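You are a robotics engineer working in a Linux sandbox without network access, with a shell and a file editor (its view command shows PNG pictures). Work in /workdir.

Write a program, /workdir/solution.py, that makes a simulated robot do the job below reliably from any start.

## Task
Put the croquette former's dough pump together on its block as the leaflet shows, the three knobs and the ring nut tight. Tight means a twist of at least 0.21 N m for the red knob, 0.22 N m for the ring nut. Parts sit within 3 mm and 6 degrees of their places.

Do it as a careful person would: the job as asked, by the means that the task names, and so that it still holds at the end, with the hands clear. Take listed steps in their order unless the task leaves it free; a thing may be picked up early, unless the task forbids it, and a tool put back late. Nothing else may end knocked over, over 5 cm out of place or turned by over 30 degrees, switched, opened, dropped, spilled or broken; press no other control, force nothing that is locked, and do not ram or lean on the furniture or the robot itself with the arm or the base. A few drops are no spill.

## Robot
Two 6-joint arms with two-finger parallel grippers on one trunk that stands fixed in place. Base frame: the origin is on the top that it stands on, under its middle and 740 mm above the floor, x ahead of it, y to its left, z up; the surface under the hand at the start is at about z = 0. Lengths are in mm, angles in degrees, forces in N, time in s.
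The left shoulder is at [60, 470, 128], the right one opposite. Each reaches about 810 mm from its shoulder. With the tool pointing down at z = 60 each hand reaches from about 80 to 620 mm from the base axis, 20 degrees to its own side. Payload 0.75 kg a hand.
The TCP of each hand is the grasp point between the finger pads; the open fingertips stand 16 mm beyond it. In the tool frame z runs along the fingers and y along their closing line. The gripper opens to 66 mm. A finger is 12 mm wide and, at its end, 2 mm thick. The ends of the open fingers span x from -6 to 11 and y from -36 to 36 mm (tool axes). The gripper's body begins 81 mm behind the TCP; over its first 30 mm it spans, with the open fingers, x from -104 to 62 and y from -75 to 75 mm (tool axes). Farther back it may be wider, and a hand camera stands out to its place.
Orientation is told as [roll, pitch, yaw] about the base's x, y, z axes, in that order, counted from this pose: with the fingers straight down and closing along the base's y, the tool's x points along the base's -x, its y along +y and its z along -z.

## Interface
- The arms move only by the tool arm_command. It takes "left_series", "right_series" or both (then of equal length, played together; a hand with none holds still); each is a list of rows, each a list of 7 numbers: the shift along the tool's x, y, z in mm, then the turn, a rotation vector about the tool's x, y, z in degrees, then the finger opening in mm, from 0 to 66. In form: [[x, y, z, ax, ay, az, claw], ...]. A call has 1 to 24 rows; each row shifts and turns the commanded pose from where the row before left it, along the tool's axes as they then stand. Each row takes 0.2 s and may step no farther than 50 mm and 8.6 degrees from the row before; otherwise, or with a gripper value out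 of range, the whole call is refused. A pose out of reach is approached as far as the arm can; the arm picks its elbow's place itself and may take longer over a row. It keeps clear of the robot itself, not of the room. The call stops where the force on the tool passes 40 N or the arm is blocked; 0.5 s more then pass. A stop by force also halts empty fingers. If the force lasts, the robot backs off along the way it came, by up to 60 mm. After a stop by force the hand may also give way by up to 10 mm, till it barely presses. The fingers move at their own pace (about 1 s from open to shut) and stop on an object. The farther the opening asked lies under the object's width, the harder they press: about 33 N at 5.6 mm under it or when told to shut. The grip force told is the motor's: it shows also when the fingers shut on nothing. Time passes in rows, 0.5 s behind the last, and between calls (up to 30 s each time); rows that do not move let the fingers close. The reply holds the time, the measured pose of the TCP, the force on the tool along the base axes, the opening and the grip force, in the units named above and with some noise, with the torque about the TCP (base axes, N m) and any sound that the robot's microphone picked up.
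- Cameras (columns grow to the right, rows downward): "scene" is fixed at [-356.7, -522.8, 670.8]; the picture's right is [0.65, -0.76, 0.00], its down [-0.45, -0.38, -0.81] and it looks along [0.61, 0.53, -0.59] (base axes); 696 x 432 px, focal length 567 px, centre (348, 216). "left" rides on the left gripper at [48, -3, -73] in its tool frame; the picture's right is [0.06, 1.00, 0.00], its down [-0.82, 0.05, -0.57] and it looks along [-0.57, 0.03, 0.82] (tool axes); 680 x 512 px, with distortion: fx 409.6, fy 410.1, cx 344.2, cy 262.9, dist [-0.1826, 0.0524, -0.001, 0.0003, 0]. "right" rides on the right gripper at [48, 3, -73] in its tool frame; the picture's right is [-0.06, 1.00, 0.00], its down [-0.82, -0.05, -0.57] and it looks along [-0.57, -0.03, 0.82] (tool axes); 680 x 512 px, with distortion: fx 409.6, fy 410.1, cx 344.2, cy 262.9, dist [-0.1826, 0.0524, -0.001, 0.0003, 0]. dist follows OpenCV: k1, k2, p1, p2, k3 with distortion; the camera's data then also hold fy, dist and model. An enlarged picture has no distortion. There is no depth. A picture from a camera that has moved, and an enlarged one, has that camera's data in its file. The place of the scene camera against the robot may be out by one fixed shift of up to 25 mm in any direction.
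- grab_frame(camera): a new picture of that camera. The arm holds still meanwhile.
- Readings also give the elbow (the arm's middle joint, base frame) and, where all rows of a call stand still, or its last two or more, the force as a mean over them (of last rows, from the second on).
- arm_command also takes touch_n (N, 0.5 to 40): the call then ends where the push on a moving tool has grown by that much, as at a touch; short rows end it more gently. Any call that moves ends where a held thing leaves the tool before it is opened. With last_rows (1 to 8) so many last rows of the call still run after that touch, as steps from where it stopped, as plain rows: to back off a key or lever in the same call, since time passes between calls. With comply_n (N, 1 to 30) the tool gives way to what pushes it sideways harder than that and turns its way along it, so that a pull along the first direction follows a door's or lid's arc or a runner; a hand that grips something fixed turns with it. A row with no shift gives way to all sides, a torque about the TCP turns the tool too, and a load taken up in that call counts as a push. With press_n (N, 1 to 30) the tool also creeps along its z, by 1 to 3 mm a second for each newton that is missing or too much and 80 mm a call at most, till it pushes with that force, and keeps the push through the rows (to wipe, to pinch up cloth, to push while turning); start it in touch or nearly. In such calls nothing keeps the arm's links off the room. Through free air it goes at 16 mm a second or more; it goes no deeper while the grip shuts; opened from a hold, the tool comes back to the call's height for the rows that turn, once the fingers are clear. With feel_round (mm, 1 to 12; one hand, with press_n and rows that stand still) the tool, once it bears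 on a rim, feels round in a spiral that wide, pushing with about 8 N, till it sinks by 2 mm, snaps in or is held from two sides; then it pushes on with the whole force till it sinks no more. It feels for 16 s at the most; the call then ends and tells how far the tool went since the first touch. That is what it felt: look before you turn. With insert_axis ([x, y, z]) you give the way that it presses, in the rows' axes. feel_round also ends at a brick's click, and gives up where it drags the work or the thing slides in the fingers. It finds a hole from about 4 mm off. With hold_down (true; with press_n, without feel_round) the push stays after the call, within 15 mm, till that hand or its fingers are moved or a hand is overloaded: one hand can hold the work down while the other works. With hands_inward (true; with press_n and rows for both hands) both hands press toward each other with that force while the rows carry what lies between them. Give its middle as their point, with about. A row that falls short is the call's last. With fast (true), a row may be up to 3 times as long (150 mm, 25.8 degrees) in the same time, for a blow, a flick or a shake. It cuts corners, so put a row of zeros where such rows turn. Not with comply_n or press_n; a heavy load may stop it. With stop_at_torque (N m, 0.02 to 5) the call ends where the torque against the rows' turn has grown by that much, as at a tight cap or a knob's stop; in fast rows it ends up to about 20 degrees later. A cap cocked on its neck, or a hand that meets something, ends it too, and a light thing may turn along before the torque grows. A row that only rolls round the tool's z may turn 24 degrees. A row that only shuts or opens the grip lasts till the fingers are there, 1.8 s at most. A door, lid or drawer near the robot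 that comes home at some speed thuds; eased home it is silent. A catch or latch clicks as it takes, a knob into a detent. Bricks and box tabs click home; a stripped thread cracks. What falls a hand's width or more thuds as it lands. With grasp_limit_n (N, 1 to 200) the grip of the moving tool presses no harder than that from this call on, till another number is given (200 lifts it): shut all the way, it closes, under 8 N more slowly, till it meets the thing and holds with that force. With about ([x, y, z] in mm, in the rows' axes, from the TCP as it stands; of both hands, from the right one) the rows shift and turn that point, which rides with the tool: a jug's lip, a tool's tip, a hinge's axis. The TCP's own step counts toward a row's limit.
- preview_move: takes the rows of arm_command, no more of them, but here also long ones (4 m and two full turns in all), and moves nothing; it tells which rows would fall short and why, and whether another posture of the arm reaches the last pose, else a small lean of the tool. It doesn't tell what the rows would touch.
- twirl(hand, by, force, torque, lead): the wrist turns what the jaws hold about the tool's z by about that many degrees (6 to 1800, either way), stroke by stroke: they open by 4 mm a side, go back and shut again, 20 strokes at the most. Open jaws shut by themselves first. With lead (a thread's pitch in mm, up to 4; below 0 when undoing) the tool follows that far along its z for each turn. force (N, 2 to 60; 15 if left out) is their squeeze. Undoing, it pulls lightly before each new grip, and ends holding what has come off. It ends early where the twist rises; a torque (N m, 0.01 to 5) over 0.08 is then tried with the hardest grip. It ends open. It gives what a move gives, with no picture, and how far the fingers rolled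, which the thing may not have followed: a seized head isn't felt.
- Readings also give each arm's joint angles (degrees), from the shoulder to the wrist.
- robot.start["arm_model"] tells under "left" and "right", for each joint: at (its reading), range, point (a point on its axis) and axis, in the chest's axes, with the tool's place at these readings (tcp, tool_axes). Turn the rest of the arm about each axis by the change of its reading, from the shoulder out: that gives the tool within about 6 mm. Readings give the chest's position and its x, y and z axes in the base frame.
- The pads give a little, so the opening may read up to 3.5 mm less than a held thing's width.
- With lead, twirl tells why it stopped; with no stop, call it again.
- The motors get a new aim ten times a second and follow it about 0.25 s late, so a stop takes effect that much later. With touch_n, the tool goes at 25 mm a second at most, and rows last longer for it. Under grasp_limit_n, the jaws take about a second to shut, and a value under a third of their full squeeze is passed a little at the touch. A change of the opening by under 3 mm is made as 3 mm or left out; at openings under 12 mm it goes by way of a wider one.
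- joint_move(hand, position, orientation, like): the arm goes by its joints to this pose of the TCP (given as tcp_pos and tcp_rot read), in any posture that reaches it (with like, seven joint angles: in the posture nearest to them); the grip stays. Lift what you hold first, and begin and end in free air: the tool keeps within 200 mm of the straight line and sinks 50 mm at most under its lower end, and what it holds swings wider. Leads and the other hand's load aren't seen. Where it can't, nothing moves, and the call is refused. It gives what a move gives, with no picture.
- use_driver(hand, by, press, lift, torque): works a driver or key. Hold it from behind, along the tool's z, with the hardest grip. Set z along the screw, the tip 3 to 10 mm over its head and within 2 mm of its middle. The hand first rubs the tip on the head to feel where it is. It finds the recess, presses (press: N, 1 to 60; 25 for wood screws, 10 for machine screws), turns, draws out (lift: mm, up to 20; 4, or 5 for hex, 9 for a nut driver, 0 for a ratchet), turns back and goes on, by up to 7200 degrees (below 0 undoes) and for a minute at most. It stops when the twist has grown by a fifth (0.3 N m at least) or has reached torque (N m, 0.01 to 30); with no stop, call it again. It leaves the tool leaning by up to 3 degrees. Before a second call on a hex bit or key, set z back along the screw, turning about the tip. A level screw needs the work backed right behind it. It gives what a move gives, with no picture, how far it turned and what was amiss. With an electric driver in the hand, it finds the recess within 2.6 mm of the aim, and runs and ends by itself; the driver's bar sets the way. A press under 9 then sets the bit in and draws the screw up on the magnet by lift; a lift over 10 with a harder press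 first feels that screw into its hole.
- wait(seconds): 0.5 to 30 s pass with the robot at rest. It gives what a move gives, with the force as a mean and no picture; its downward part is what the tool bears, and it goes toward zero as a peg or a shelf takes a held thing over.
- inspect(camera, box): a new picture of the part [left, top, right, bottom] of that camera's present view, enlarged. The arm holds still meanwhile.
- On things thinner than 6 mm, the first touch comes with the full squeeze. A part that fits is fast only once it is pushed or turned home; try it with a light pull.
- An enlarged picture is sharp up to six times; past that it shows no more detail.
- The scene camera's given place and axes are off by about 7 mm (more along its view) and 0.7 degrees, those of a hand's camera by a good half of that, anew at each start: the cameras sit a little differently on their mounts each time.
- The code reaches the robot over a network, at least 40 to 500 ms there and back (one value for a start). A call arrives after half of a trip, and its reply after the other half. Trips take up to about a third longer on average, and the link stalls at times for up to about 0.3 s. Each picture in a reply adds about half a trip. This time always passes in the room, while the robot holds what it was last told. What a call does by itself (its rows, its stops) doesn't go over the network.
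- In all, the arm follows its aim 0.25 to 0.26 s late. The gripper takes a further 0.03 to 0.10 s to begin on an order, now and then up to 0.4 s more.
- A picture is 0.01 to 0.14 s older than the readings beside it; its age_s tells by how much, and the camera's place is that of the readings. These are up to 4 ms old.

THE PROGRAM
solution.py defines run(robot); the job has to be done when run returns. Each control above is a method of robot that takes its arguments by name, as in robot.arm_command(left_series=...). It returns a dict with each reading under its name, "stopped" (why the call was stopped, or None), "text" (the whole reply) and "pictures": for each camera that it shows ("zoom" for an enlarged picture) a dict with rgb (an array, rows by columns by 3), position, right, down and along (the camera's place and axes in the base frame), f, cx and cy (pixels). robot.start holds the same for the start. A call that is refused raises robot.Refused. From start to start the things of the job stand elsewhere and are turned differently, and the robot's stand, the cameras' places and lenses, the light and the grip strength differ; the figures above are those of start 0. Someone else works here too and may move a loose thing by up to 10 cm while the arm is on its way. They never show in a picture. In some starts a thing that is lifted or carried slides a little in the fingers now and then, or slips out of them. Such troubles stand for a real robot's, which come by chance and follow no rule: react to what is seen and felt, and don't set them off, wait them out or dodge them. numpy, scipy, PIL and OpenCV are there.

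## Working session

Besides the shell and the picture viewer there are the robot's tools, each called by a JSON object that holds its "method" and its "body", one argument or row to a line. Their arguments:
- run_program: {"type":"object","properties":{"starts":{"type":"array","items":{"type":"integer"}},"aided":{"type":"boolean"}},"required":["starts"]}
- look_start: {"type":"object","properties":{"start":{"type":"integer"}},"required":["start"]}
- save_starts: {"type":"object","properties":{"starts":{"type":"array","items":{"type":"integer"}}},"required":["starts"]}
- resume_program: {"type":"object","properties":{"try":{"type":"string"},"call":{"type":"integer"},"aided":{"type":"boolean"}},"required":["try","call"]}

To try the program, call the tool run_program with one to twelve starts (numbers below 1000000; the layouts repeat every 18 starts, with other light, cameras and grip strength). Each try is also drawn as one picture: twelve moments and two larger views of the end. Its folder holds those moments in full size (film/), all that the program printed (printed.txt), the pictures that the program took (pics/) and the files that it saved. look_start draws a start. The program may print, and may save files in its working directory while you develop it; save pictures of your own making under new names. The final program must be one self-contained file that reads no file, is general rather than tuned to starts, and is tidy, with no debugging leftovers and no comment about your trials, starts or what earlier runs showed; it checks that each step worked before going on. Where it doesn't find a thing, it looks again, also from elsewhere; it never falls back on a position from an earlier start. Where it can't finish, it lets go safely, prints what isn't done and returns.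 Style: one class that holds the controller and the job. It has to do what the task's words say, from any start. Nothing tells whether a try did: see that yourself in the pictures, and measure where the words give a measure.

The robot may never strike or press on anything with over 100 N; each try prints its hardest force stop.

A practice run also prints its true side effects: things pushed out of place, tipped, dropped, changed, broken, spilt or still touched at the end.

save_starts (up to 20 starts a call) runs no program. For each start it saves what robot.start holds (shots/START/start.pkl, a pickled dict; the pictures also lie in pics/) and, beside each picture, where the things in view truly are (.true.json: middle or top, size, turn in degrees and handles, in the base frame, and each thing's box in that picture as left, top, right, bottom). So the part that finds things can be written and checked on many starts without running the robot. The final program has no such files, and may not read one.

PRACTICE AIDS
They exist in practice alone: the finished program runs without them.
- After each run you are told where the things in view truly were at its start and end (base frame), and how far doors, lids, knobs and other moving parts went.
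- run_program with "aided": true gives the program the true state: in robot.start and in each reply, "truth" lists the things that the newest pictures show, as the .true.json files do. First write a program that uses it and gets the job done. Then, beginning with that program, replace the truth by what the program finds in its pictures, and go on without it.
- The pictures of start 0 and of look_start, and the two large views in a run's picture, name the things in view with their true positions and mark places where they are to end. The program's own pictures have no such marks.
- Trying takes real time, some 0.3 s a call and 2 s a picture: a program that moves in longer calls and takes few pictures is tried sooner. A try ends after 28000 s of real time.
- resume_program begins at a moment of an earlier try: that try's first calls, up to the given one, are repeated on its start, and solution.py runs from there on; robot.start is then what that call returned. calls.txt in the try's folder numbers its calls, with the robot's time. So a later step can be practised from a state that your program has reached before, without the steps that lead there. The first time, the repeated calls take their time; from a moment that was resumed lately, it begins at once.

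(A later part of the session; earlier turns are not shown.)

```bash
cd /workdir; cat src/50_kin.py src/55_misc.py src/60_arm.py
```

```text
# ---------------------------------------------------------------- arms

JOINTS = [0, 1, 3, 4, 5, 6]
WAIST_LIMIT = 75.0
FINGERTIPS = 16.0


def read_pose(reply, hand):
    angles = Rotation.from_euler('xyz', reply[f'{hand}_tcp_rot'], degrees=True)
    return pose(reply[f'{hand}_tcp_pos'], angles.as_matrix() @ FINGERS_DOWN)


def picture_pose(picture):
    axes = np.c_[picture['right'], picture['down'], picture['along']]
    return pose(picture['position'], Rotation.from_matrix(axes).as_matrix())


def arm_chain(start, hand):
    """The joint axes and the tool of an arm at its first readings, in the base frame."""
    model = start['arm_model'][hand]
    chest = np.round(start['chest position'])
    points, axes = np.array(model['point'])[JOINTS] + chest, np.array(model['axis'])[JOINTS]
    tool = pose(model['tcp'] + chest, Rotation.from_matrix(np.transpose(model['tool_axes'])).as_matrix())
    return SimpleNamespace(at=np.array(model['at'])[JOINTS], limits=np.array(model['range'])[JOINTS],
                           points=points, axes=axes / norm(axes, axis=1)[:, None], tool=tool,
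                           shoulder=points[1], wrist=apply(inv(tool), points[4]),
                           clockwise=np.sign(axes[5] @ tool[:3, 2]),
                           span=norm(points[2] - points[1]) + norm(points[4] - points[2]))


def forward(chain, angles):
    """The tool's pose at these joint angles, and the joints' points and axes."""
    frame, points, axes = np.eye(4), [], []
    for point, axis, angle in zip(chain.points, chain.axes, angles - chain.at):
        points.append(apply(frame, point))
        axes.append(frame[:3, :3] @ axis)
        spin = turn(axis * angle)
        frame = frame @ pose(point - spin @ point, spin)
    return frame @ chain.tool, np.array(points), np.array(axes)


def sag_and_play(chain, angles):
    """How far the joints' aims lie off their readings under the arm's weight, and by friction."""
    _, (_, shoulder, elbow, _, wrist, _), _ = forward(chain, angles)
    lever = (elbow - shoulder)[:2] @ (wrist - shoulder)[:2] / norm((wrist - shoulder)[:2]) / 300
    return (np.array([0, -0.55 - 0.9 * lever, -0.5, 0, 0, 0]),
            np.array([0.26, 0.4 + 0.46 * lever, 0.37, 0.08, 0.05, 0.22]))


def solve_angles(chain, goal, angles):
    """The joint angles near these that put the tool at the goal, or None."""
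    angles = np.array(angles, float)
    for _ in range(40):
        tool, points, axes = forward(chain, angles)
        slopes = np.r_[np.radians(np.cross(axes, tool[:3, 3] - points).T), axes.T]
        step = np.linalg.lstsq(slopes, step_between(tool, goal), rcond=None)[0]
        angles += step * min(1.0, 12 / (np.abs(step).max() + 1e-9))
        if np.abs(step).max() < 0.01:
            return angles
    return None


def bearing_of(chain, point):
    return np.degrees(np.arctan2(point[1] - chain.shoulder[1], point[0] - chain.shoulder[0]))


def spare_reach(chain, tool):
    """How much farther the wrist could go: away from the shoulder, and round toward the trunk."""
    wrist = apply(tool, chain.wrist)
    swing = np.radians(WAIST_LIMIT - abs(bearing_of(chain, wrist)))
    return np.array([chain.span - norm(wrist - chain.shoulder), swing * norm((wrist - chain.shoulder)[:2])])


def within_reach(chain, tool, spare=6.0):
    """The pose, leant as far as it takes to bring the wrist into its range."""
    bearing = bearing_of(chain, tool[:3, 3])
    for _ in range(90):
        outward, sideways = spare_reach(chain, tool) < spare
        if not outward and not sideways:
            break
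        lean = turn((0, 0, bearing)) @ (0.5 * sideways * np.sign(bearing), -0.5 * outward, 0)
        tool = nudged(tool, np.r_[0, 0, 0, lean])
    return tool


def to_polar(chain, tool):
    """The wrist's bearing and distance from the arm's base, then the tool's height, yaw and lean."""
    wrist = apply(tool, chain.wrist)
    bearing = bearing_of(chain, wrist)
    rotation = turn((0, 0, -bearing)) @ tool[:3, :3] @ FINGERS_DOWN
    axis = np.array([-rotation[1, 2], rotation[0, 2], 0])
    lean = axis / (norm(axis) + 1e-12) * np.degrees(np.arctan2(norm(axis), rotation[2, 2]))
    return np.r_[bearing, norm((wrist - chain.shoulder)[:2]), tool[2, 3],
                 yaw_of(turn(-lean) @ rotation), lean[:2]]


def from_polar(chain, polar):
    bearing, distance, height, yaw, *lean = polar
    rotation = turn((*lean, 0)) @ turn((0, 0, yaw)) @ FINGERS_DOWN
    hand = pose((*((distance, 0) - (rotation @ chain.wrist)[:2]), height), rotation)
    return upright((*chain.shoulder[:2], 0), bearing) @ hand


def sweep(chain, start, goal, stride):
    """Poses on the way round the arm's base from start to goal, slowing toward the end."""
    first, last = to_polar(chain, start), to_polar(chain, goal)
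    change = last - first
    length = max(norm([np.radians(change[0]) * max(first[1], last[1]), *change[1:3]]),
                 6 * norm([change[0] + change[3], *change[4:]]))
    count = int(length / stride) + 1
    weights = np.r_[0.6, np.ones(count - 1), 0.5, 0.2] if length > 4 else np.ones(count)
    parts = np.cumsum(weights) / weights.sum()
    return [within_reach(chain, from_polar(chain, first + change * part), (2, -6)) for part in parts]


def grasp_pose(kind, frame, yaw, pitch):
    """The tool pose that has a standing part between the pads."""
    pad = np.array([kind.off_centre + 2 * abs(np.sin(np.radians(pitch))), 0, FINGERTIPS - kind.contact / 2])
    tool = hand_pose((0, 0, 0), yaw, pitch)
    lowest = apply(tool, [(-1, 0, FINGERTIPS - 1), (8.6, 0, FINGERTIPS)])[:, 2].min()
    tool[:3, 3] = *(frame[:2, 3] - apply(tool, pad)[:2]), frame[2, 3] + kind.tips - lowest
    return tool


def hand_clearance(tool, opening, points):
    """The least distance of the fingers, camera and gripper body from these points and the table."""
    def box(*gaps):
        return (norm(np.maximum(gaps, 0), axis=0) + np.minimum(np.max(gaps, axis=0), 0)).min()

    x, y, z = apply(inv(tool), points).T
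    beside, back = np.abs(y) - opening / 2, np.clip(FINGERTIPS - z, 0, 70)
    thickness = np.where(back < 40, 2 + 0.45 * back, 42)
    low_corners = [(x_end, y_end, z_end) for x_end, z_end, half in ((-104, -81, 75), (75, -55, 25))
                   for y_end in (-half, half)]
    return min(box(np.abs(x - 3) - 7 - 0.2 * back, np.maximum(-beside, beside - thickness), z - FINGERTIPS),
               box(np.abs(x - 50) - 25, np.abs(y) - 25, z + 55),
               box(np.abs(x + 21) - 83, np.abs(y) - 75, z + 81),
               apply(tool, low_corners)[:, 2].min() - 8)


def load_clearance(shape, frame, points):
    """The least distance of a carried part from these points."""
    local, sides = apply(inv(frame), points), circle(1.0, corners=16).T
    outside = (local[:, :2] @ sides - (shape.corners[:, :2] @ sides).max(0)).max(1)
    return np.maximum(outside, np.abs(local[:, 2] - shape.height / 2) - shape.height / 2).min()


def finger_shadow(opening, side):
    """The outline of a finger and its carriage as the hand camera sees it, in the tool's frame."""
    corners = np.array([(8.6, 0, 15.5), (8.6, 2, 15.5), (18.5, 20, -30), (18.5, 110, -30), (-30, 110, -51),
                        (-30, 0, -51), (-13.5, 0, -51), (-0.8, 0, 14.5)])
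    corners = (corners + (0, opening / 2, 0)) * (1, side, 1)
    return along_lines(corners, np.roll(corners, -1, 0), 2.0)[:, :3]


# ---------------------------------------------------------------- the robot at work

WIDEST = 66.0
STILL = np.zeros(6)
PITCHES = (0, -7, 7, -14, 14, -21, 21, -28, 28, -35, 35, 42)
PRESS = 3.0             # how far the command goes past a seat, so that the soft arm bears on it
STROKE = (-163, 145)    # the wrist's roll between which a screwing stroke runs
PATIENCE = 6            # setbacks that one step may have

# Where the left hand looks from (position, yaw, pitch); the right one mirrors it.
SURVEY = (((190, 210, 340), 50, 30), ((410, 280, 340), -30, 0), ((270, 400, 340), -120, 30),
          ((330, 130, 340), -175, 30))
SECOND_SURVEY = (((280, 220, 330), -178, 30), ((390, 170, 330), -178, 30), ((360, 320, 330), -60, 30),
                 ((360, 370, 330), 0, 30))


class Setback(Exception):
    """A step did not work; it may be tried again."""


def new_part(kind, frame, hole=None):
    """A part in the room: hole is its place in the shaft block, home its place in the pump."""
    return SimpleNamespace(kind=kind, frame=frame, hole=hole, grip=None, origin=None, home=None,
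                           turned=0.0, done=False)


def new_place(frame, rise, keyed=False, step=None, index=None, hole=None):
    """Where a part is let go, coming down from rise above; keyed if its turn matters there."""
    return SimpleNamespace(frame=frame, rise=rise, keyed=keyed, step=step, index=index, hole=hole, arm=None)


class PumpJob:
    """The controller of both arms and the job that they do."""

    def __init__(self, robot):
        self.robot = robot
        self.arms = [self.new_arm(name, side) for name, side in (('left', 1), ('right', -1))]
        self.take_readings(robot.start)
        for arm in self.arms:
            arm.command = self.resting_command(arm, arm.angles)
        self.block, self.leaflet = None, None
        self.sightings, self.parts, self.missed = [], [], []

    # ------------------------------------------------------------ readings and moves

    def new_arm(self, name, side):
        start = self.robot.start
        picture = start['pictures'][name]
        mount = inv(read_pose(start, name)) @ picture_pose(picture)
        return SimpleNamespace(name=name, side=side, chain=arm_chain(start, name), given_mount=mount,
                               mount=mount, distortion=np.array(picture['dist'], float), offsets=np.zeros(6),
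                               friction=np.ones(6), opening=WIDEST, held=None, parked=False)

    @staticmethod
    def set_angles(arm, reading, rough):
        """The joints' readings are coarse, so they are refined by the pose read for the tool."""
        fine = solve_angles(arm.chain, reading, rough)
        arm.angles = rough if fine is None or np.abs(fine - rough).max() > 2 else fine
        arm.tool = forward(arm.chain, arm.angles + arm.offsets)[0]
        arm.roll = arm.chain.clockwise * arm.angles[5]

    def take_readings(self, reply):
        for arm in self.arms:
            self.set_angles(arm, read_pose(reply, arm.name), np.array(reply[f'{arm.name}_joint angles'])[JOINTS])
            arm.width = reply[f'{arm.name}_gripper_width']
            arm.force = np.array(reply[f'{arm.name}_force'])
            arm.twist = reply[f'{arm.name}_wrist_torque'][2]

    @staticmethod
    def resting_command(arm, angles):
        """The command that holds the arm at these angles without leaning on its joints' friction."""
        return angles + sag_and_play(arm.chain, angles)[0]

    @staticmethod
    def rows_to(arm, aim):
        """The rows that take the arm's command on to these joint angles."""
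        whole = inv(forward(arm.chain, arm.command)[0]) @ forward(arm.chain, aim)[0]
        count = int(max(norm(whole[:3, 3]) / 47, norm(turn_of(whole)) / 8.1)) + 1
        aims = [forward(arm.chain, between)[0] for between in np.linspace(arm.command, aim, count + 1)]
        arm.command = aim
        return [step_between(np.eye(4), inv(a) @ b) for a, b in zip(aims, aims[1:])]

    def play(self, arm, rows, **options):
        """Plays rows on one arm and tells whether they ran to their end; a seventh number is the opening."""
        series = [[*map(float, row), float(arm.opening)][:7] for row in rows]
        arm.opening, arm.parked = series[-1][6], False
        for first in range(0, len(series), 24):
            reply = self.robot.arm_command(**{f'{arm.name}_series': series[first:first + 24]}, **options)
            self.take_readings(reply)
            cut_short = bool(reply['stopped']) or 'out of reach' in reply['text']
            if cut_short:
                LOG('CUT', ' | '.join(l for l in reply['text'].split('\n') if not any(w in l for w in ('joint', 'elbow', 'chest', '_tcp_', 'torque:', '_force:'))))  # dev
                arm.command = self.resting_command(arm, arm.angles)
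                break
        if arm.held and arm.width < arm.held.kind.width - 7:
            part, arm.held = arm.held, None
            part.frame = arm.tool @ part.grip
            self.forget(part, 'slipped out of the fingers')
        return not cut_short

    @staticmethod
    def poses_through(arm, goals, stride):
        return [tool for leg in zip((arm.tool, *goals), goals) for tool in sweep(arm.chain, *leg, stride)]

    @staticmethod
    def joint_path(arm, poses):
        """The joint readings at which the tool passes these poses, or None if it can't."""
        path, angles = [], arm.angles + arm.offsets
        low, high = arm.chain.limits.T + arm.offsets + [[2], [-2]]
        for tool in poses:
            angles = solve_angles(arm.chain, tool, angles)
            if angles is None or (angles < low).any() or (angles > high).any():
                return None
            path.append(angles - arm.offsets)
        return path

    def rows_along(self, arm, path):
        """Rows that lead the joints along a path against their sag and friction, and each joint's last way."""
        rows, passed, way = [], arm.angles, np.zeros(6)
        for angles in path:
            moving = np.abs(angles - passed) > 0.04
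            way = np.where(moving, np.sign(angles - passed), way)
            passed = np.where(moving, angles, passed)
            sag, play = sag_and_play(arm.chain, passed)
            rows += self.rows_to(arm, passed + sag + way * play * arm.friction)
        return rows, way

    def move(self, arm, *goals, stride=40.0, free=True, **options):
        """Moves the tool through the goals; free means that it is to touch nothing."""
        path = self.joint_path(arm, self.poses_through(arm, goals, stride))
        if path is None:
            raise Setback(f'the {arm.name} arm cannot get there')
        before = arm.angles  # dev
        rows, way = self.rows_along(arm, path)
        ending = [STILL, *self.rows_to(arm, self.resting_command(arm, path[-1]))] if free else [STILL]
        arrived = self.play(arm, rows + ending, **options)
        LOG('move' if free else 'push', arm.name, arm.tool[:3, 3], 'err', step_between(goals[-1], arm.tool), 'F', arm.force, 'w', arm.width)  # dev
        MOVED(arm, before, path, way, free, len(rows))  # dev
        if free:
            off = norm(arm.tool[:3, 3] - goals[-1][:3, 3])
            if not arrived or (off > 6 and norm(arm.force) > 8):
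                raise Setback(f'the {arm.name} arm was held up on its way')
            self.learn(arm, arm.angles - path[-1], way, off > 6)

    @staticmethod
    def learn(arm, miss, way, far_off):
        """Puts what the joints missed their goal by down to their sag and, if it is little, their friction."""
        if far_off:
            arm.command = arm.command + 0.85 * miss
        else:
            arm.command = arm.command + 0.3 * miss * np.abs(way)
            play = np.maximum(sag_and_play(arm.chain, arm.angles)[1], 0.4)
            arm.friction = np.clip(arm.friction - 0.08 * miss * way / play, 0.6, 1.4)

    def settle(self, arm, goal, point=(0, 0, FINGERTIPS), within=0.8):
        """Trims the pose till a point of the tool is close to where the goal has it."""
        for slack in within + 0.15 * np.arange(7):
            miss = norm((apply(goal, point) - apply(arm.tool, point)) * (1, 1, 0.4))
            if miss < slack and norm(step_between(goal, arm.tool)[3:]) < slack:
                return
            self.move(arm, goal, stride=10)

    def ease(self, arm):
        """The rows that take the push off whatever the hand bears on."""
        return self.rows_to(arm, self.resting_command(arm, arm.angles))

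    def set_fingers(self, arm, opening, **options):
        self.play(arm, [*self.ease(arm), (*STILL, min(WIDEST, opening))], **options)
        LOG('fingers', opening, arm.width)  # dev

    def roll(self, arm, angle, pause=0, **options):
        """Rolls the hand clockwise, seen from above; tells whether it got all the way."""
        count = int(abs(angle) / 23.9) + 1
        arm.command = arm.command + (0, 0, 0, 0, 0, arm.chain.clockwise * angle)
        T0, q0 = arm.tool, arm.roll  # dev
        arrived = self.play(arm, [(0, 0, 0, 0, 0, angle / count)] * count + [STILL] * pause, **options)
        LOG('roll %.0f did %.1f q6 %.0f' % (angle, arm.roll - q0, arm.roll), 'shift', arm.tool[:3, 3] - T0[:3, 3], 'M', arm.twist, 'F', arm.force, 'w', arm.width)  # dev
        return arrived

    # ------------------------------------------------------------ looking

    def look(self, arm):
        """A fresh picture from a hand, with what is needed to measure in it."""
        picture = self.robot.grab_frame(camera=arm.name)['pictures'][arm.name]
        self.set_angles(arm, picture_pose(picture) @ inv(arm.given_mount), arm.angles)
        image = cv2.GaussianBlur(np.sqrt(picture['rgb'].astype(np.float32)), (0, 0), 0.7)
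        grain = max(0.03, 0.7 * np.median(norm(image[:170, 2:] - image[:170, :-2], axis=2)))
        view = SimpleNamespace(arm=arm, angles=arm.angles, image=image, grain=grain, camera=arm.mount,
                               focal=np.array([picture['f'], picture['fy']]), distortion=arm.distortion,
                               centre=np.array([picture['cx'], picture['cy']]) - 0.5)
        fingers = [project(view, finger_shadow(arm.width, side)) for side in (-1, 1)]
        view.free = without(np.pad(np.ones(np.array(image.shape[:2]) - 8, np.float32), 4), fingers, 7)
        view.camera = arm.tool @ arm.mount
        view.rgb = picture['rgb']  # dev
        SAVE(self, view)  # dev
        return view

    @staticmethod
    def aimed_at(arm, point, distance, yaw, pitch=0.0, slant=20.0):
        """A tool pose whose camera has the point in sight, that many degrees off the fingers' direction."""
        tool = hand_pose((0, 0, 0), yaw, pitch)
        sight = turn((0, -slant, 0)) @ (0, 0, distance)
        return within_reach(arm.chain, pose(point - apply(tool, arm.mount[:3, 3] + sight), tool[:3, :3]))

    def sight_block(self, view):
        """Looks for the bare block in a view and, if it shows, calibrates with it."""
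        if self.block is None:
            area, yaws = ((150, 450), (-200, 200)), range(-180, 180, 5)
        else:
            area = self.block[:2, 3:] + (-50, 50)
            yaws = yaw_of(self.block) + np.array([-8, -4, 0, 4, 8])
        starts = search_level(view, BLOCK, BLOCK_Z, area, yaws)[:2]
        fits = [fit_shape(view, BLOCK, start, (30, 30, 30, 6, 6, 6), (14, 10, 7, 5, 3, 2, 2))
                for start in starts]
        fit = max(fits, key=lambda fit: fit.count)
        LOG('block', view.arm.name, round(fit.support, 2), fit.count, step_between(np.eye(4), fit.frame))  # dev
        if fit.support < 0.6 or fit.count < 150:
            return False
        spread = 4 * inv(fit.information + 1e-6 * np.eye(6)) + np.diag([0.4] * 3 + [0.08] * 3) ** 2
        self.sightings.append(SimpleNamespace(arm=view.arm, angles=view.angles, block=inv(view.camera) @ fit.frame,
                                              weight=inv(np.linalg.cholesky(spread))))
        self.calibrate(fit.frame if self.block is None else self.block)
        return True

    def calibrate(self, block):
        """Finds the joint offsets, camera mounts and block pose that explain all sightings best."""
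        doubt = np.tile([2.0] * 6 + [4.0] * 3 + [0.4] * 3, 2)

        def misfit(values):
            self.block = upright((*values[:2], 0), values[2])
            for arm, own in zip(self.arms, values[3:].reshape(2, 12)):
                arm.offsets, arm.mount = own[:6], nudged(arm.given_mount, own[6:])
            return np.r_[values[3:] / doubt, *(
                seen.weight @ step_between(self.block, self.camera_at(seen.arm, seen.angles) @ seen.block)
                for seen in self.sightings)]

        known = [np.r_[arm.offsets, step_between(arm.given_mount, arm.mount)] for arm in self.arms]
        best = least_squares(misfit, np.r_[block[:2, 3], yaw_of(block), *known], x_scale='jac', ftol=1e-3)
        misfit(best.x)
        LOG('calib', best.x, 'rms', np.sqrt(np.mean(best.fun[24:] ** 2)).round(2))  # dev
        for arm in self.arms:
            arm.tool = forward(arm.chain, arm.angles + arm.offsets)[0]

    @staticmethod
    def camera_at(arm, angles):
        return forward(arm.chain, angles + arm.offsets)[0] @ arm.mount

    @staticmethod
    def lookouts(arm, table):
        return [within_reach(arm.chain, hand_pose((x, y * arm.side, z), yaw * arm.side, pitch))
                for (x, y, z), yaw, pitch in table]

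    def look_from(self, arm, tool):
        self.make_room(arm)
        arm.opening = WIDEST
        self.travel(arm, tool)
        return self.look(arm)

    def gauge_arm(self, arm):
        """Looks at the block from several sides."""
        for turned, pitch, distance in ((-70, 0, 230), (-35, -35, 290), (0, 0, 170), (25, -15, 240), (65, 0, 220)):
            centre = apply(self.block, (0, 20 * arm.side, 30))
            yaw = bearing_of(arm.chain, centre) + turned * arm.side
            self.sight_block(self.look_from(arm, self.aimed_at(arm, centre, distance, yaw, pitch)))
```

```bash
cd /workdir; cat src/62_where.py src/65_plan.py
```

```text
    # ------------------------------------------------------------ what stands where

    def survey(self):
        """Calibrates both arms and finds the block, the leaflet and the parts."""
        views = []
        for arm in self.arms[::-1]:
            own = [self.look_from(arm, tool) for tool in self.lookouts(arm, SURVEY)]
            second = (self.look_from(arm, tool) for tool in self.lookouts(arm, SECOND_SURVEY))
            if not any(map(self.sight_block, own)) and self.block is None and not any(map(self.sight_block, second)):
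                raise Setback('the pump block was not found')
            self.gauge_arm(arm)
            views += own
        for view in views:
            view.camera = self.camera_at(view.arm, view.angles)
            self.sight_block(view)
        for view in views:
            view.camera = self.camera_at(view.arm, view.angles)
        self.leaflet = find_leaflet(views)
        self.note_parts(views)
        for arm, tool in ((arm, tool) for arm in self.arms for tool in self.lookouts(arm, SECOND_SURVEY)):
            if any(map(self.lacking, ON_TABLE)):
                self.note_parts([self.look_from(arm, tool)])
        GAUGE(self)  # dev
        LOG([(p.kind.name, *p.frame[:2, 3].round().tolist()) for p in self.parts])  # dev

    def table_part(self, view):
        """The part of a view that shows the table, without the leaflet and the pump."""
        hidden = outlines_of(view, BLOCK, self.block)
        hidden += [outline for part in self.parts if part.home
                   for outline in outlines_of(view, part.kind.shape, part.frame)]
        if self.leaflet is not None:
            paper = leaflet_face(np.linspace(-215, 215, 12), [[0], [130], [270]])
            hidden.append(hull(project(view, apply(self.leaflet, np.r_[paper, [(195, -215, 0), (195, 215, 0)]]))))
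        return without(view.free * area_mask(view, WORK_AREA), hidden, 3)

    def spot(self, views, kinds):
        """The parts of these kinds that the views show on the table, the surest first."""
        fits = []
        for view in views:
            free = self.table_part(view)
            colours = colour_masks(view, free)
            for kind in kinds:
                found = spot_cover(view, free) if kind is COVER else spot_by_colour(view, kind, free, colours)
                fits += [(fit.score, kind, fit.frame) for fit in found if fit.score > (0.6 if kind is COVER else 0.38)]
        return [new_part(kind, upright((*frame[:2, 3], 0), yaw_of(frame)))
                for _, kind, frame in sorted(fits, key=lambda entry: -entry[0])]

    def note_parts(self, views):
        """Adds what the views show of the parts whose whereabouts are not known."""
        def same_spot(part, other):
            reach = max(22, 0.8 * part.kind.radius * (other.kind is part.kind))
            return norm(part.frame[:2, 3] - other.frame[:2, 3]) < reach

        seen = list(self.parts)
        for part in self.spot(views, [kind for kind in ON_TABLE if kind is not COVER or self.lacking(kind)]):
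            in_vain = sum(same_spot(part, other) for other in self.missed if other.kind is part.kind)
            if in_vain > 1 or any(same_spot(part, other) for other in seen):
                continue
            seen.append(part)
            LOG('spotted', part.kind.name, part.frame[:2, 3], self.lacking(part.kind))  # dev
            if self.lacking(part.kind):
                self.parts.append(part)
                if part.kind is HOLDER:
                    self.parts += [new_part(SHAFT, part.frame @ pose(hole), hole) for hole in HOLDER_HOLES]

    def lacking(self, kind):
        return sum(part.kind is kind for part in self.parts) < kind.count

    def loose(self, kind):
        return [part for part in self.parts if part.kind is kind and part.home is None]

    def forget(self, part, reason):
        """Strikes a part off that is not where it should be, along with what stands in it."""
        self.parts = [other for other in self.parts
                      if other is not part and (part.kind is not HOLDER or other.hole is None)]
        self.missed.append(part)
        raise Setback(f'the {part.kind.name} {reason}')

    def search(self, kind):
        """Looks for a part: round where it was last known, then all over the table."""
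        points, close = self.obstacles(), []
        for part in [part for part in self.missed if part.kind is kind][-1:]:
            point = part.frame[:3, 3] * (1, 1, 0)
            arm = self.arms[int(point[1] < self.block[1, 3])]
            close = [(arm, self.aimed_at(arm, point, 300, bearing_of(arm.chain, point) + turned, slant=28))
                     for turned in (0, -90, 90)]
        far = [(arm, tool) for table in (SURVEY, SECOND_SURVEY) for arm in self.arms
               for tool in self.lookouts(arm, table)]
        for arm, tool in close + far:
            if self.lacking(kind) and self.strain(arm, tool, WIDEST, points) < np.inf:
                self.note_parts([self.look_from(arm, tool)])

    def obstacles(self, but=None):
        """Points on everything that a hand has to keep clear of."""
        points = [apply(self.block, BLOCK.rims[::3, :3])]
        points += lathe((48, 20), (48, 45), *((25, z) for z in range(60, 400, 30)))
        for arm in self.arms:
            points += lathe((100, 15), (80, 50), (80, 90), (60, 130), centre=arm.chain.shoulder[:2])
        if self.leaflet is not None:
            points.append(apply(self.leaflet, leaflet_face(np.linspace(-214, 214, 30), np.c_[0:271:15])))
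            points.append(apply(self.leaflet, [(x, y, 0) for x in range(0, 200, 15) for y in (-214, 214)]))
        points += [apply(part.frame, part.kind.shape.rims[::4, :3]) for part in self.parts if part is not but]
        return np.vstack(points)

    # ------------------------------------------------------------ planning

    def routes(self, arm, start, goal):
        """Ways from start to goal over everything on the table: straight first, then by open space."""
        level = 14 + max(STUD_Z, *(part.frame[2, 3] + part.kind.shape.height for part in self.parts
                                   if part is not arm.held))

        def raised(tool):
            lowest = apply(tool, (0, 0, FINGERTIPS))[2]
            if arm.held:
                lowest = min(lowest, apply(tool @ arm.held.grip, arm.held.kind.shape.corners)[:, 2].min())
            return within_reach(arm.chain, lifted(tool, max(0, level - lowest)), 3)

        first, last = raised(start), raised(goal)
        polar = [to_polar(arm.chain, tool) for tool in (first, last)]
        middle = [from_polar(arm.chain, np.r_[-45 * arm.side, 360, max(first[2, 3], last[2, 3]) + 10, end[3:]]) for end in polar]
        for way in ([first, last], [first, *middle, last]):
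            way = [tool for before, tool in zip([start, *way], way) if norm(step_between(before, tool)) > 1]
            yield [*way[:-1], goal] if way and norm(step_between(way[-1], goal)) <= 1 else [*way, goal]

    def route(self, arm, start, goal, points):
        """The way with more room round the hand and its load, as far as that matters."""
        def room(way):
            least = 10.0
            for tool in (tool for leg in zip(way, way[1:-1]) for tool in sweep(arm.chain, *leg, 40)):
                least = min(least, hand_clearance(tool, arm.opening, points))
                if arm.held:
                    least = min(least, load_clearance(arm.held.kind.shape, tool @ arm.held.grip, points))
            return least

        return max(self.routes(arm, start, goal), key=room)

    def travel(self, arm, goal):
        self.move(arm, *(self.route(arm, arm.tool, goal, self.obstacles(arm.held)) if self.parts else [goal]))

    def make_room(self, arm):
        """Takes the other arm out of this one's way."""
        for other in self.arms:
            if other is not arm:
                self.park(other)

    def park(self, arm):
        if not arm.parked:
            self.travel(arm, hand_pose((260, 390 * arm.side, 200), -20 * arm.side))
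            arm.parked = True

    def passable(self, arm, goals):
        """Whether the arm can pass through these poses, by its model and by the robot's own word."""
        poses = self.poses_through(arm, goals, 60)
        path = self.joint_path(arm, poses)
        if path is None:
            return False
        ends = {int(np.argmin([norm(step_between(goal, tool)) for tool in poses])) for goal in goals}
        chosen = sorted(ends | {*np.linspace(0, len(path) - 1, 24 - len(ends)).round().astype(int)})
        aims = [arm.command, *(self.resting_command(arm, path[i]) for i in chosen)]
        aims = [forward(arm.chain, angles)[0] for angles in aims]
        rows = [[*map(float, step_between(np.eye(4), inv(a) @ b)), float(arm.opening)] for a, b in zip(aims, aims[1:])]
        return 'fall short' not in self.robot.preview_move(**{f'{arm.name}_series': rows})['text']

    @staticmethod
    def strain(arm, tool, opening, points, rise=0.0):
        """How awkward a pose is for an arm; infinite if it is out of reach or too tight."""
        spare = np.minimum(spare_reach(arm.chain, tool), spare_reach(arm.chain, lifted(tool, rise)))
        twist = abs(to_polar(arm.chain, tool)[3])
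        if spare.min() < 3 or twist > 160:
            return np.inf
        room = hand_clearance(tool, opening, points)
        if room < 0.5:
            return np.inf
        return (twist / 70) ** 2 + np.sum(np.maximum(0, 1 - spare / 22) ** 2) * 6 + max(0, 1 - room / 14) ** 2 * 8

    def grasps(self, part, points, pitches=PITCHES):
        """Every arm, yaw and pitch with which a part can be taken, and how awkward that is."""
        kind = part.kind
        for pitch, arm, yaw in product(pitches, self.arms, range(-180, 180, 15)):
            strain = self.strain(arm, grasp_pose(kind, part.frame, yaw, pitch), min(WIDEST, kind.width + 16), points,
                                 0 if part.hole is None else 20)
            if np.isfinite(strain):
                yield arm, yaw, pitch, strain + (pitch / 11) ** 2

    def options(self, parts, places, pitches=PITCHES):
        """Every way to take one of the parts to one of the places, the easiest first."""
        found = []
        for part in parts:
            kind, points = part.kind, self.obstacles(part)

            @lru_cache(None)
            def putting(side, index, yaw, pitch):
                tool = grasp_pose(kind, places[index].frame, yaw, pitch)
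                return self.strain(self.arms[side < 0], tool, kind.width + 8, points, places[index].rise)

            for (arm, yaw, pitch, taking), (index, place) in product(self.grasps(part, points, pitches), enumerate(places)):
                turned = yaw + round(yaw_of(place.frame) - yaw_of(part.frame)) * place.keyed
                cost, end = min((putting(arm.side, index, end, pitch), end) for end in
                                wrap(np.arange(0, 360, kind.period if place.keyed else 15) + turned))
                if np.isfinite(cost):
                    found.append(SimpleNamespace(cost=taking + cost, arm=arm, part=part, place=place,
                                                 yaw=yaw, pitch=pitch, end_yaw=end))
        return sorted(found, key=lambda option: option.cost)

    def choose(self, options):
        """The first option that the arm can really go through."""
        for option in options[:60]:
            arm, kind = option.arm, option.part.kind
            self.make_room(arm)
            grasp = grasp_pose(kind, option.part.frame, option.yaw, option.pitch)
            put = grasp_pose(kind, option.place.frame, option.end_yaw, option.pitch)
            way = self.route(arm, arm.tool, self.hover_over(arm, kind, grasp), self.obstacles())
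            if self.passable(arm, [*way, grasp, *next(self.routes(arm, grasp, put))]):
                LOG('chosen', kind.name, arm.name, 'cost %.1f' % option.cost, option.yaw, option.pitch, option.end_yaw, option.part.frame[:3, 3], option.place.frame[:3, 3])  # dev
                return option
        return None

    def staging_places(self, part, places):
        """Free spots on the table from which an arm could take a part to one of the places upright."""
        kind, points = part.kind, self.obstacles(part)

        def least_strain(arm, frame):
            return min(self.strain(arm, grasp_pose(kind, frame, yaw, 0), kind.width + 16, points)
                       for yaw in range(-180, 180, 45))

        arm = min(self.arms, key=lambda arm: min(least_strain(arm, place.frame) for place in places))
        spots = [upright((x, y * arm.side, 0)) for x in range(120, 481, 40) for y in range(-60, 221, 40)]
        spots = [spot for spot in spots if norm(points[:, :2] - spot[:2, 3], axis=1).min() > kind.radius + 25
                 and norm(spot[:2, 3] - part.frame[:2, 3]) > 40 and least_strain(arm, spot) < 2]
        spots.sort(key=lambda spot: norm(spot[:2, 3] - self.arms[arm.side > 0].chain.shoulder[:2]))
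        return [new_place(spot, 10) for spot in spots[:4]]

    def relay(self, part, step):
        """How to take a part to a free spot on the table from where it can go on into the pump."""
        return self.choose(self.options([part], self.staging_places(part, self.open_places(step))))

    def hemmed_in(self, steps):
        """The parts of later steps, each with its step, that the pump will by then keep the hands from."""
        pump = []
        for step in steps:
            for part in self.loose(step.kind) if pump else ():
                if not any(self.grasps(part, np.vstack([self.obstacles(part), *pump]))):
                    yield part, step
            pump += [apply(self.block @ pose((*spot, step.final + 4)), step.kind.shape.rims[::4, :3])
                     for spot in step.spots]

    def plan(self, steps):
        """The next part to move, and how: straight into the pump if that can be."""
        step, option = steps[0], None
        parts = self.loose(step.kind)
        for part, later in self.hemmed_in(steps):
            option = option or self.relay(part, later)
        option = option or self.choose(self.options(parts, self.open_places(step), (0,) if step.kind.pitch else PITCHES))
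        for part in parts:
            option = option or self.relay(part, step)
        if option is None:
            raise Setback(f'no hand can get at the {step.kind.name}')
        return option

    @staticmethod
    def hover_over(arm, kind, grasp):
        back = max(40.0, (kind.shape.height + 14 - kind.tips) / -grasp[2, 2])
        return within_reach(arm.chain, grasp @ pose((0, 0, -back)), 3)
```

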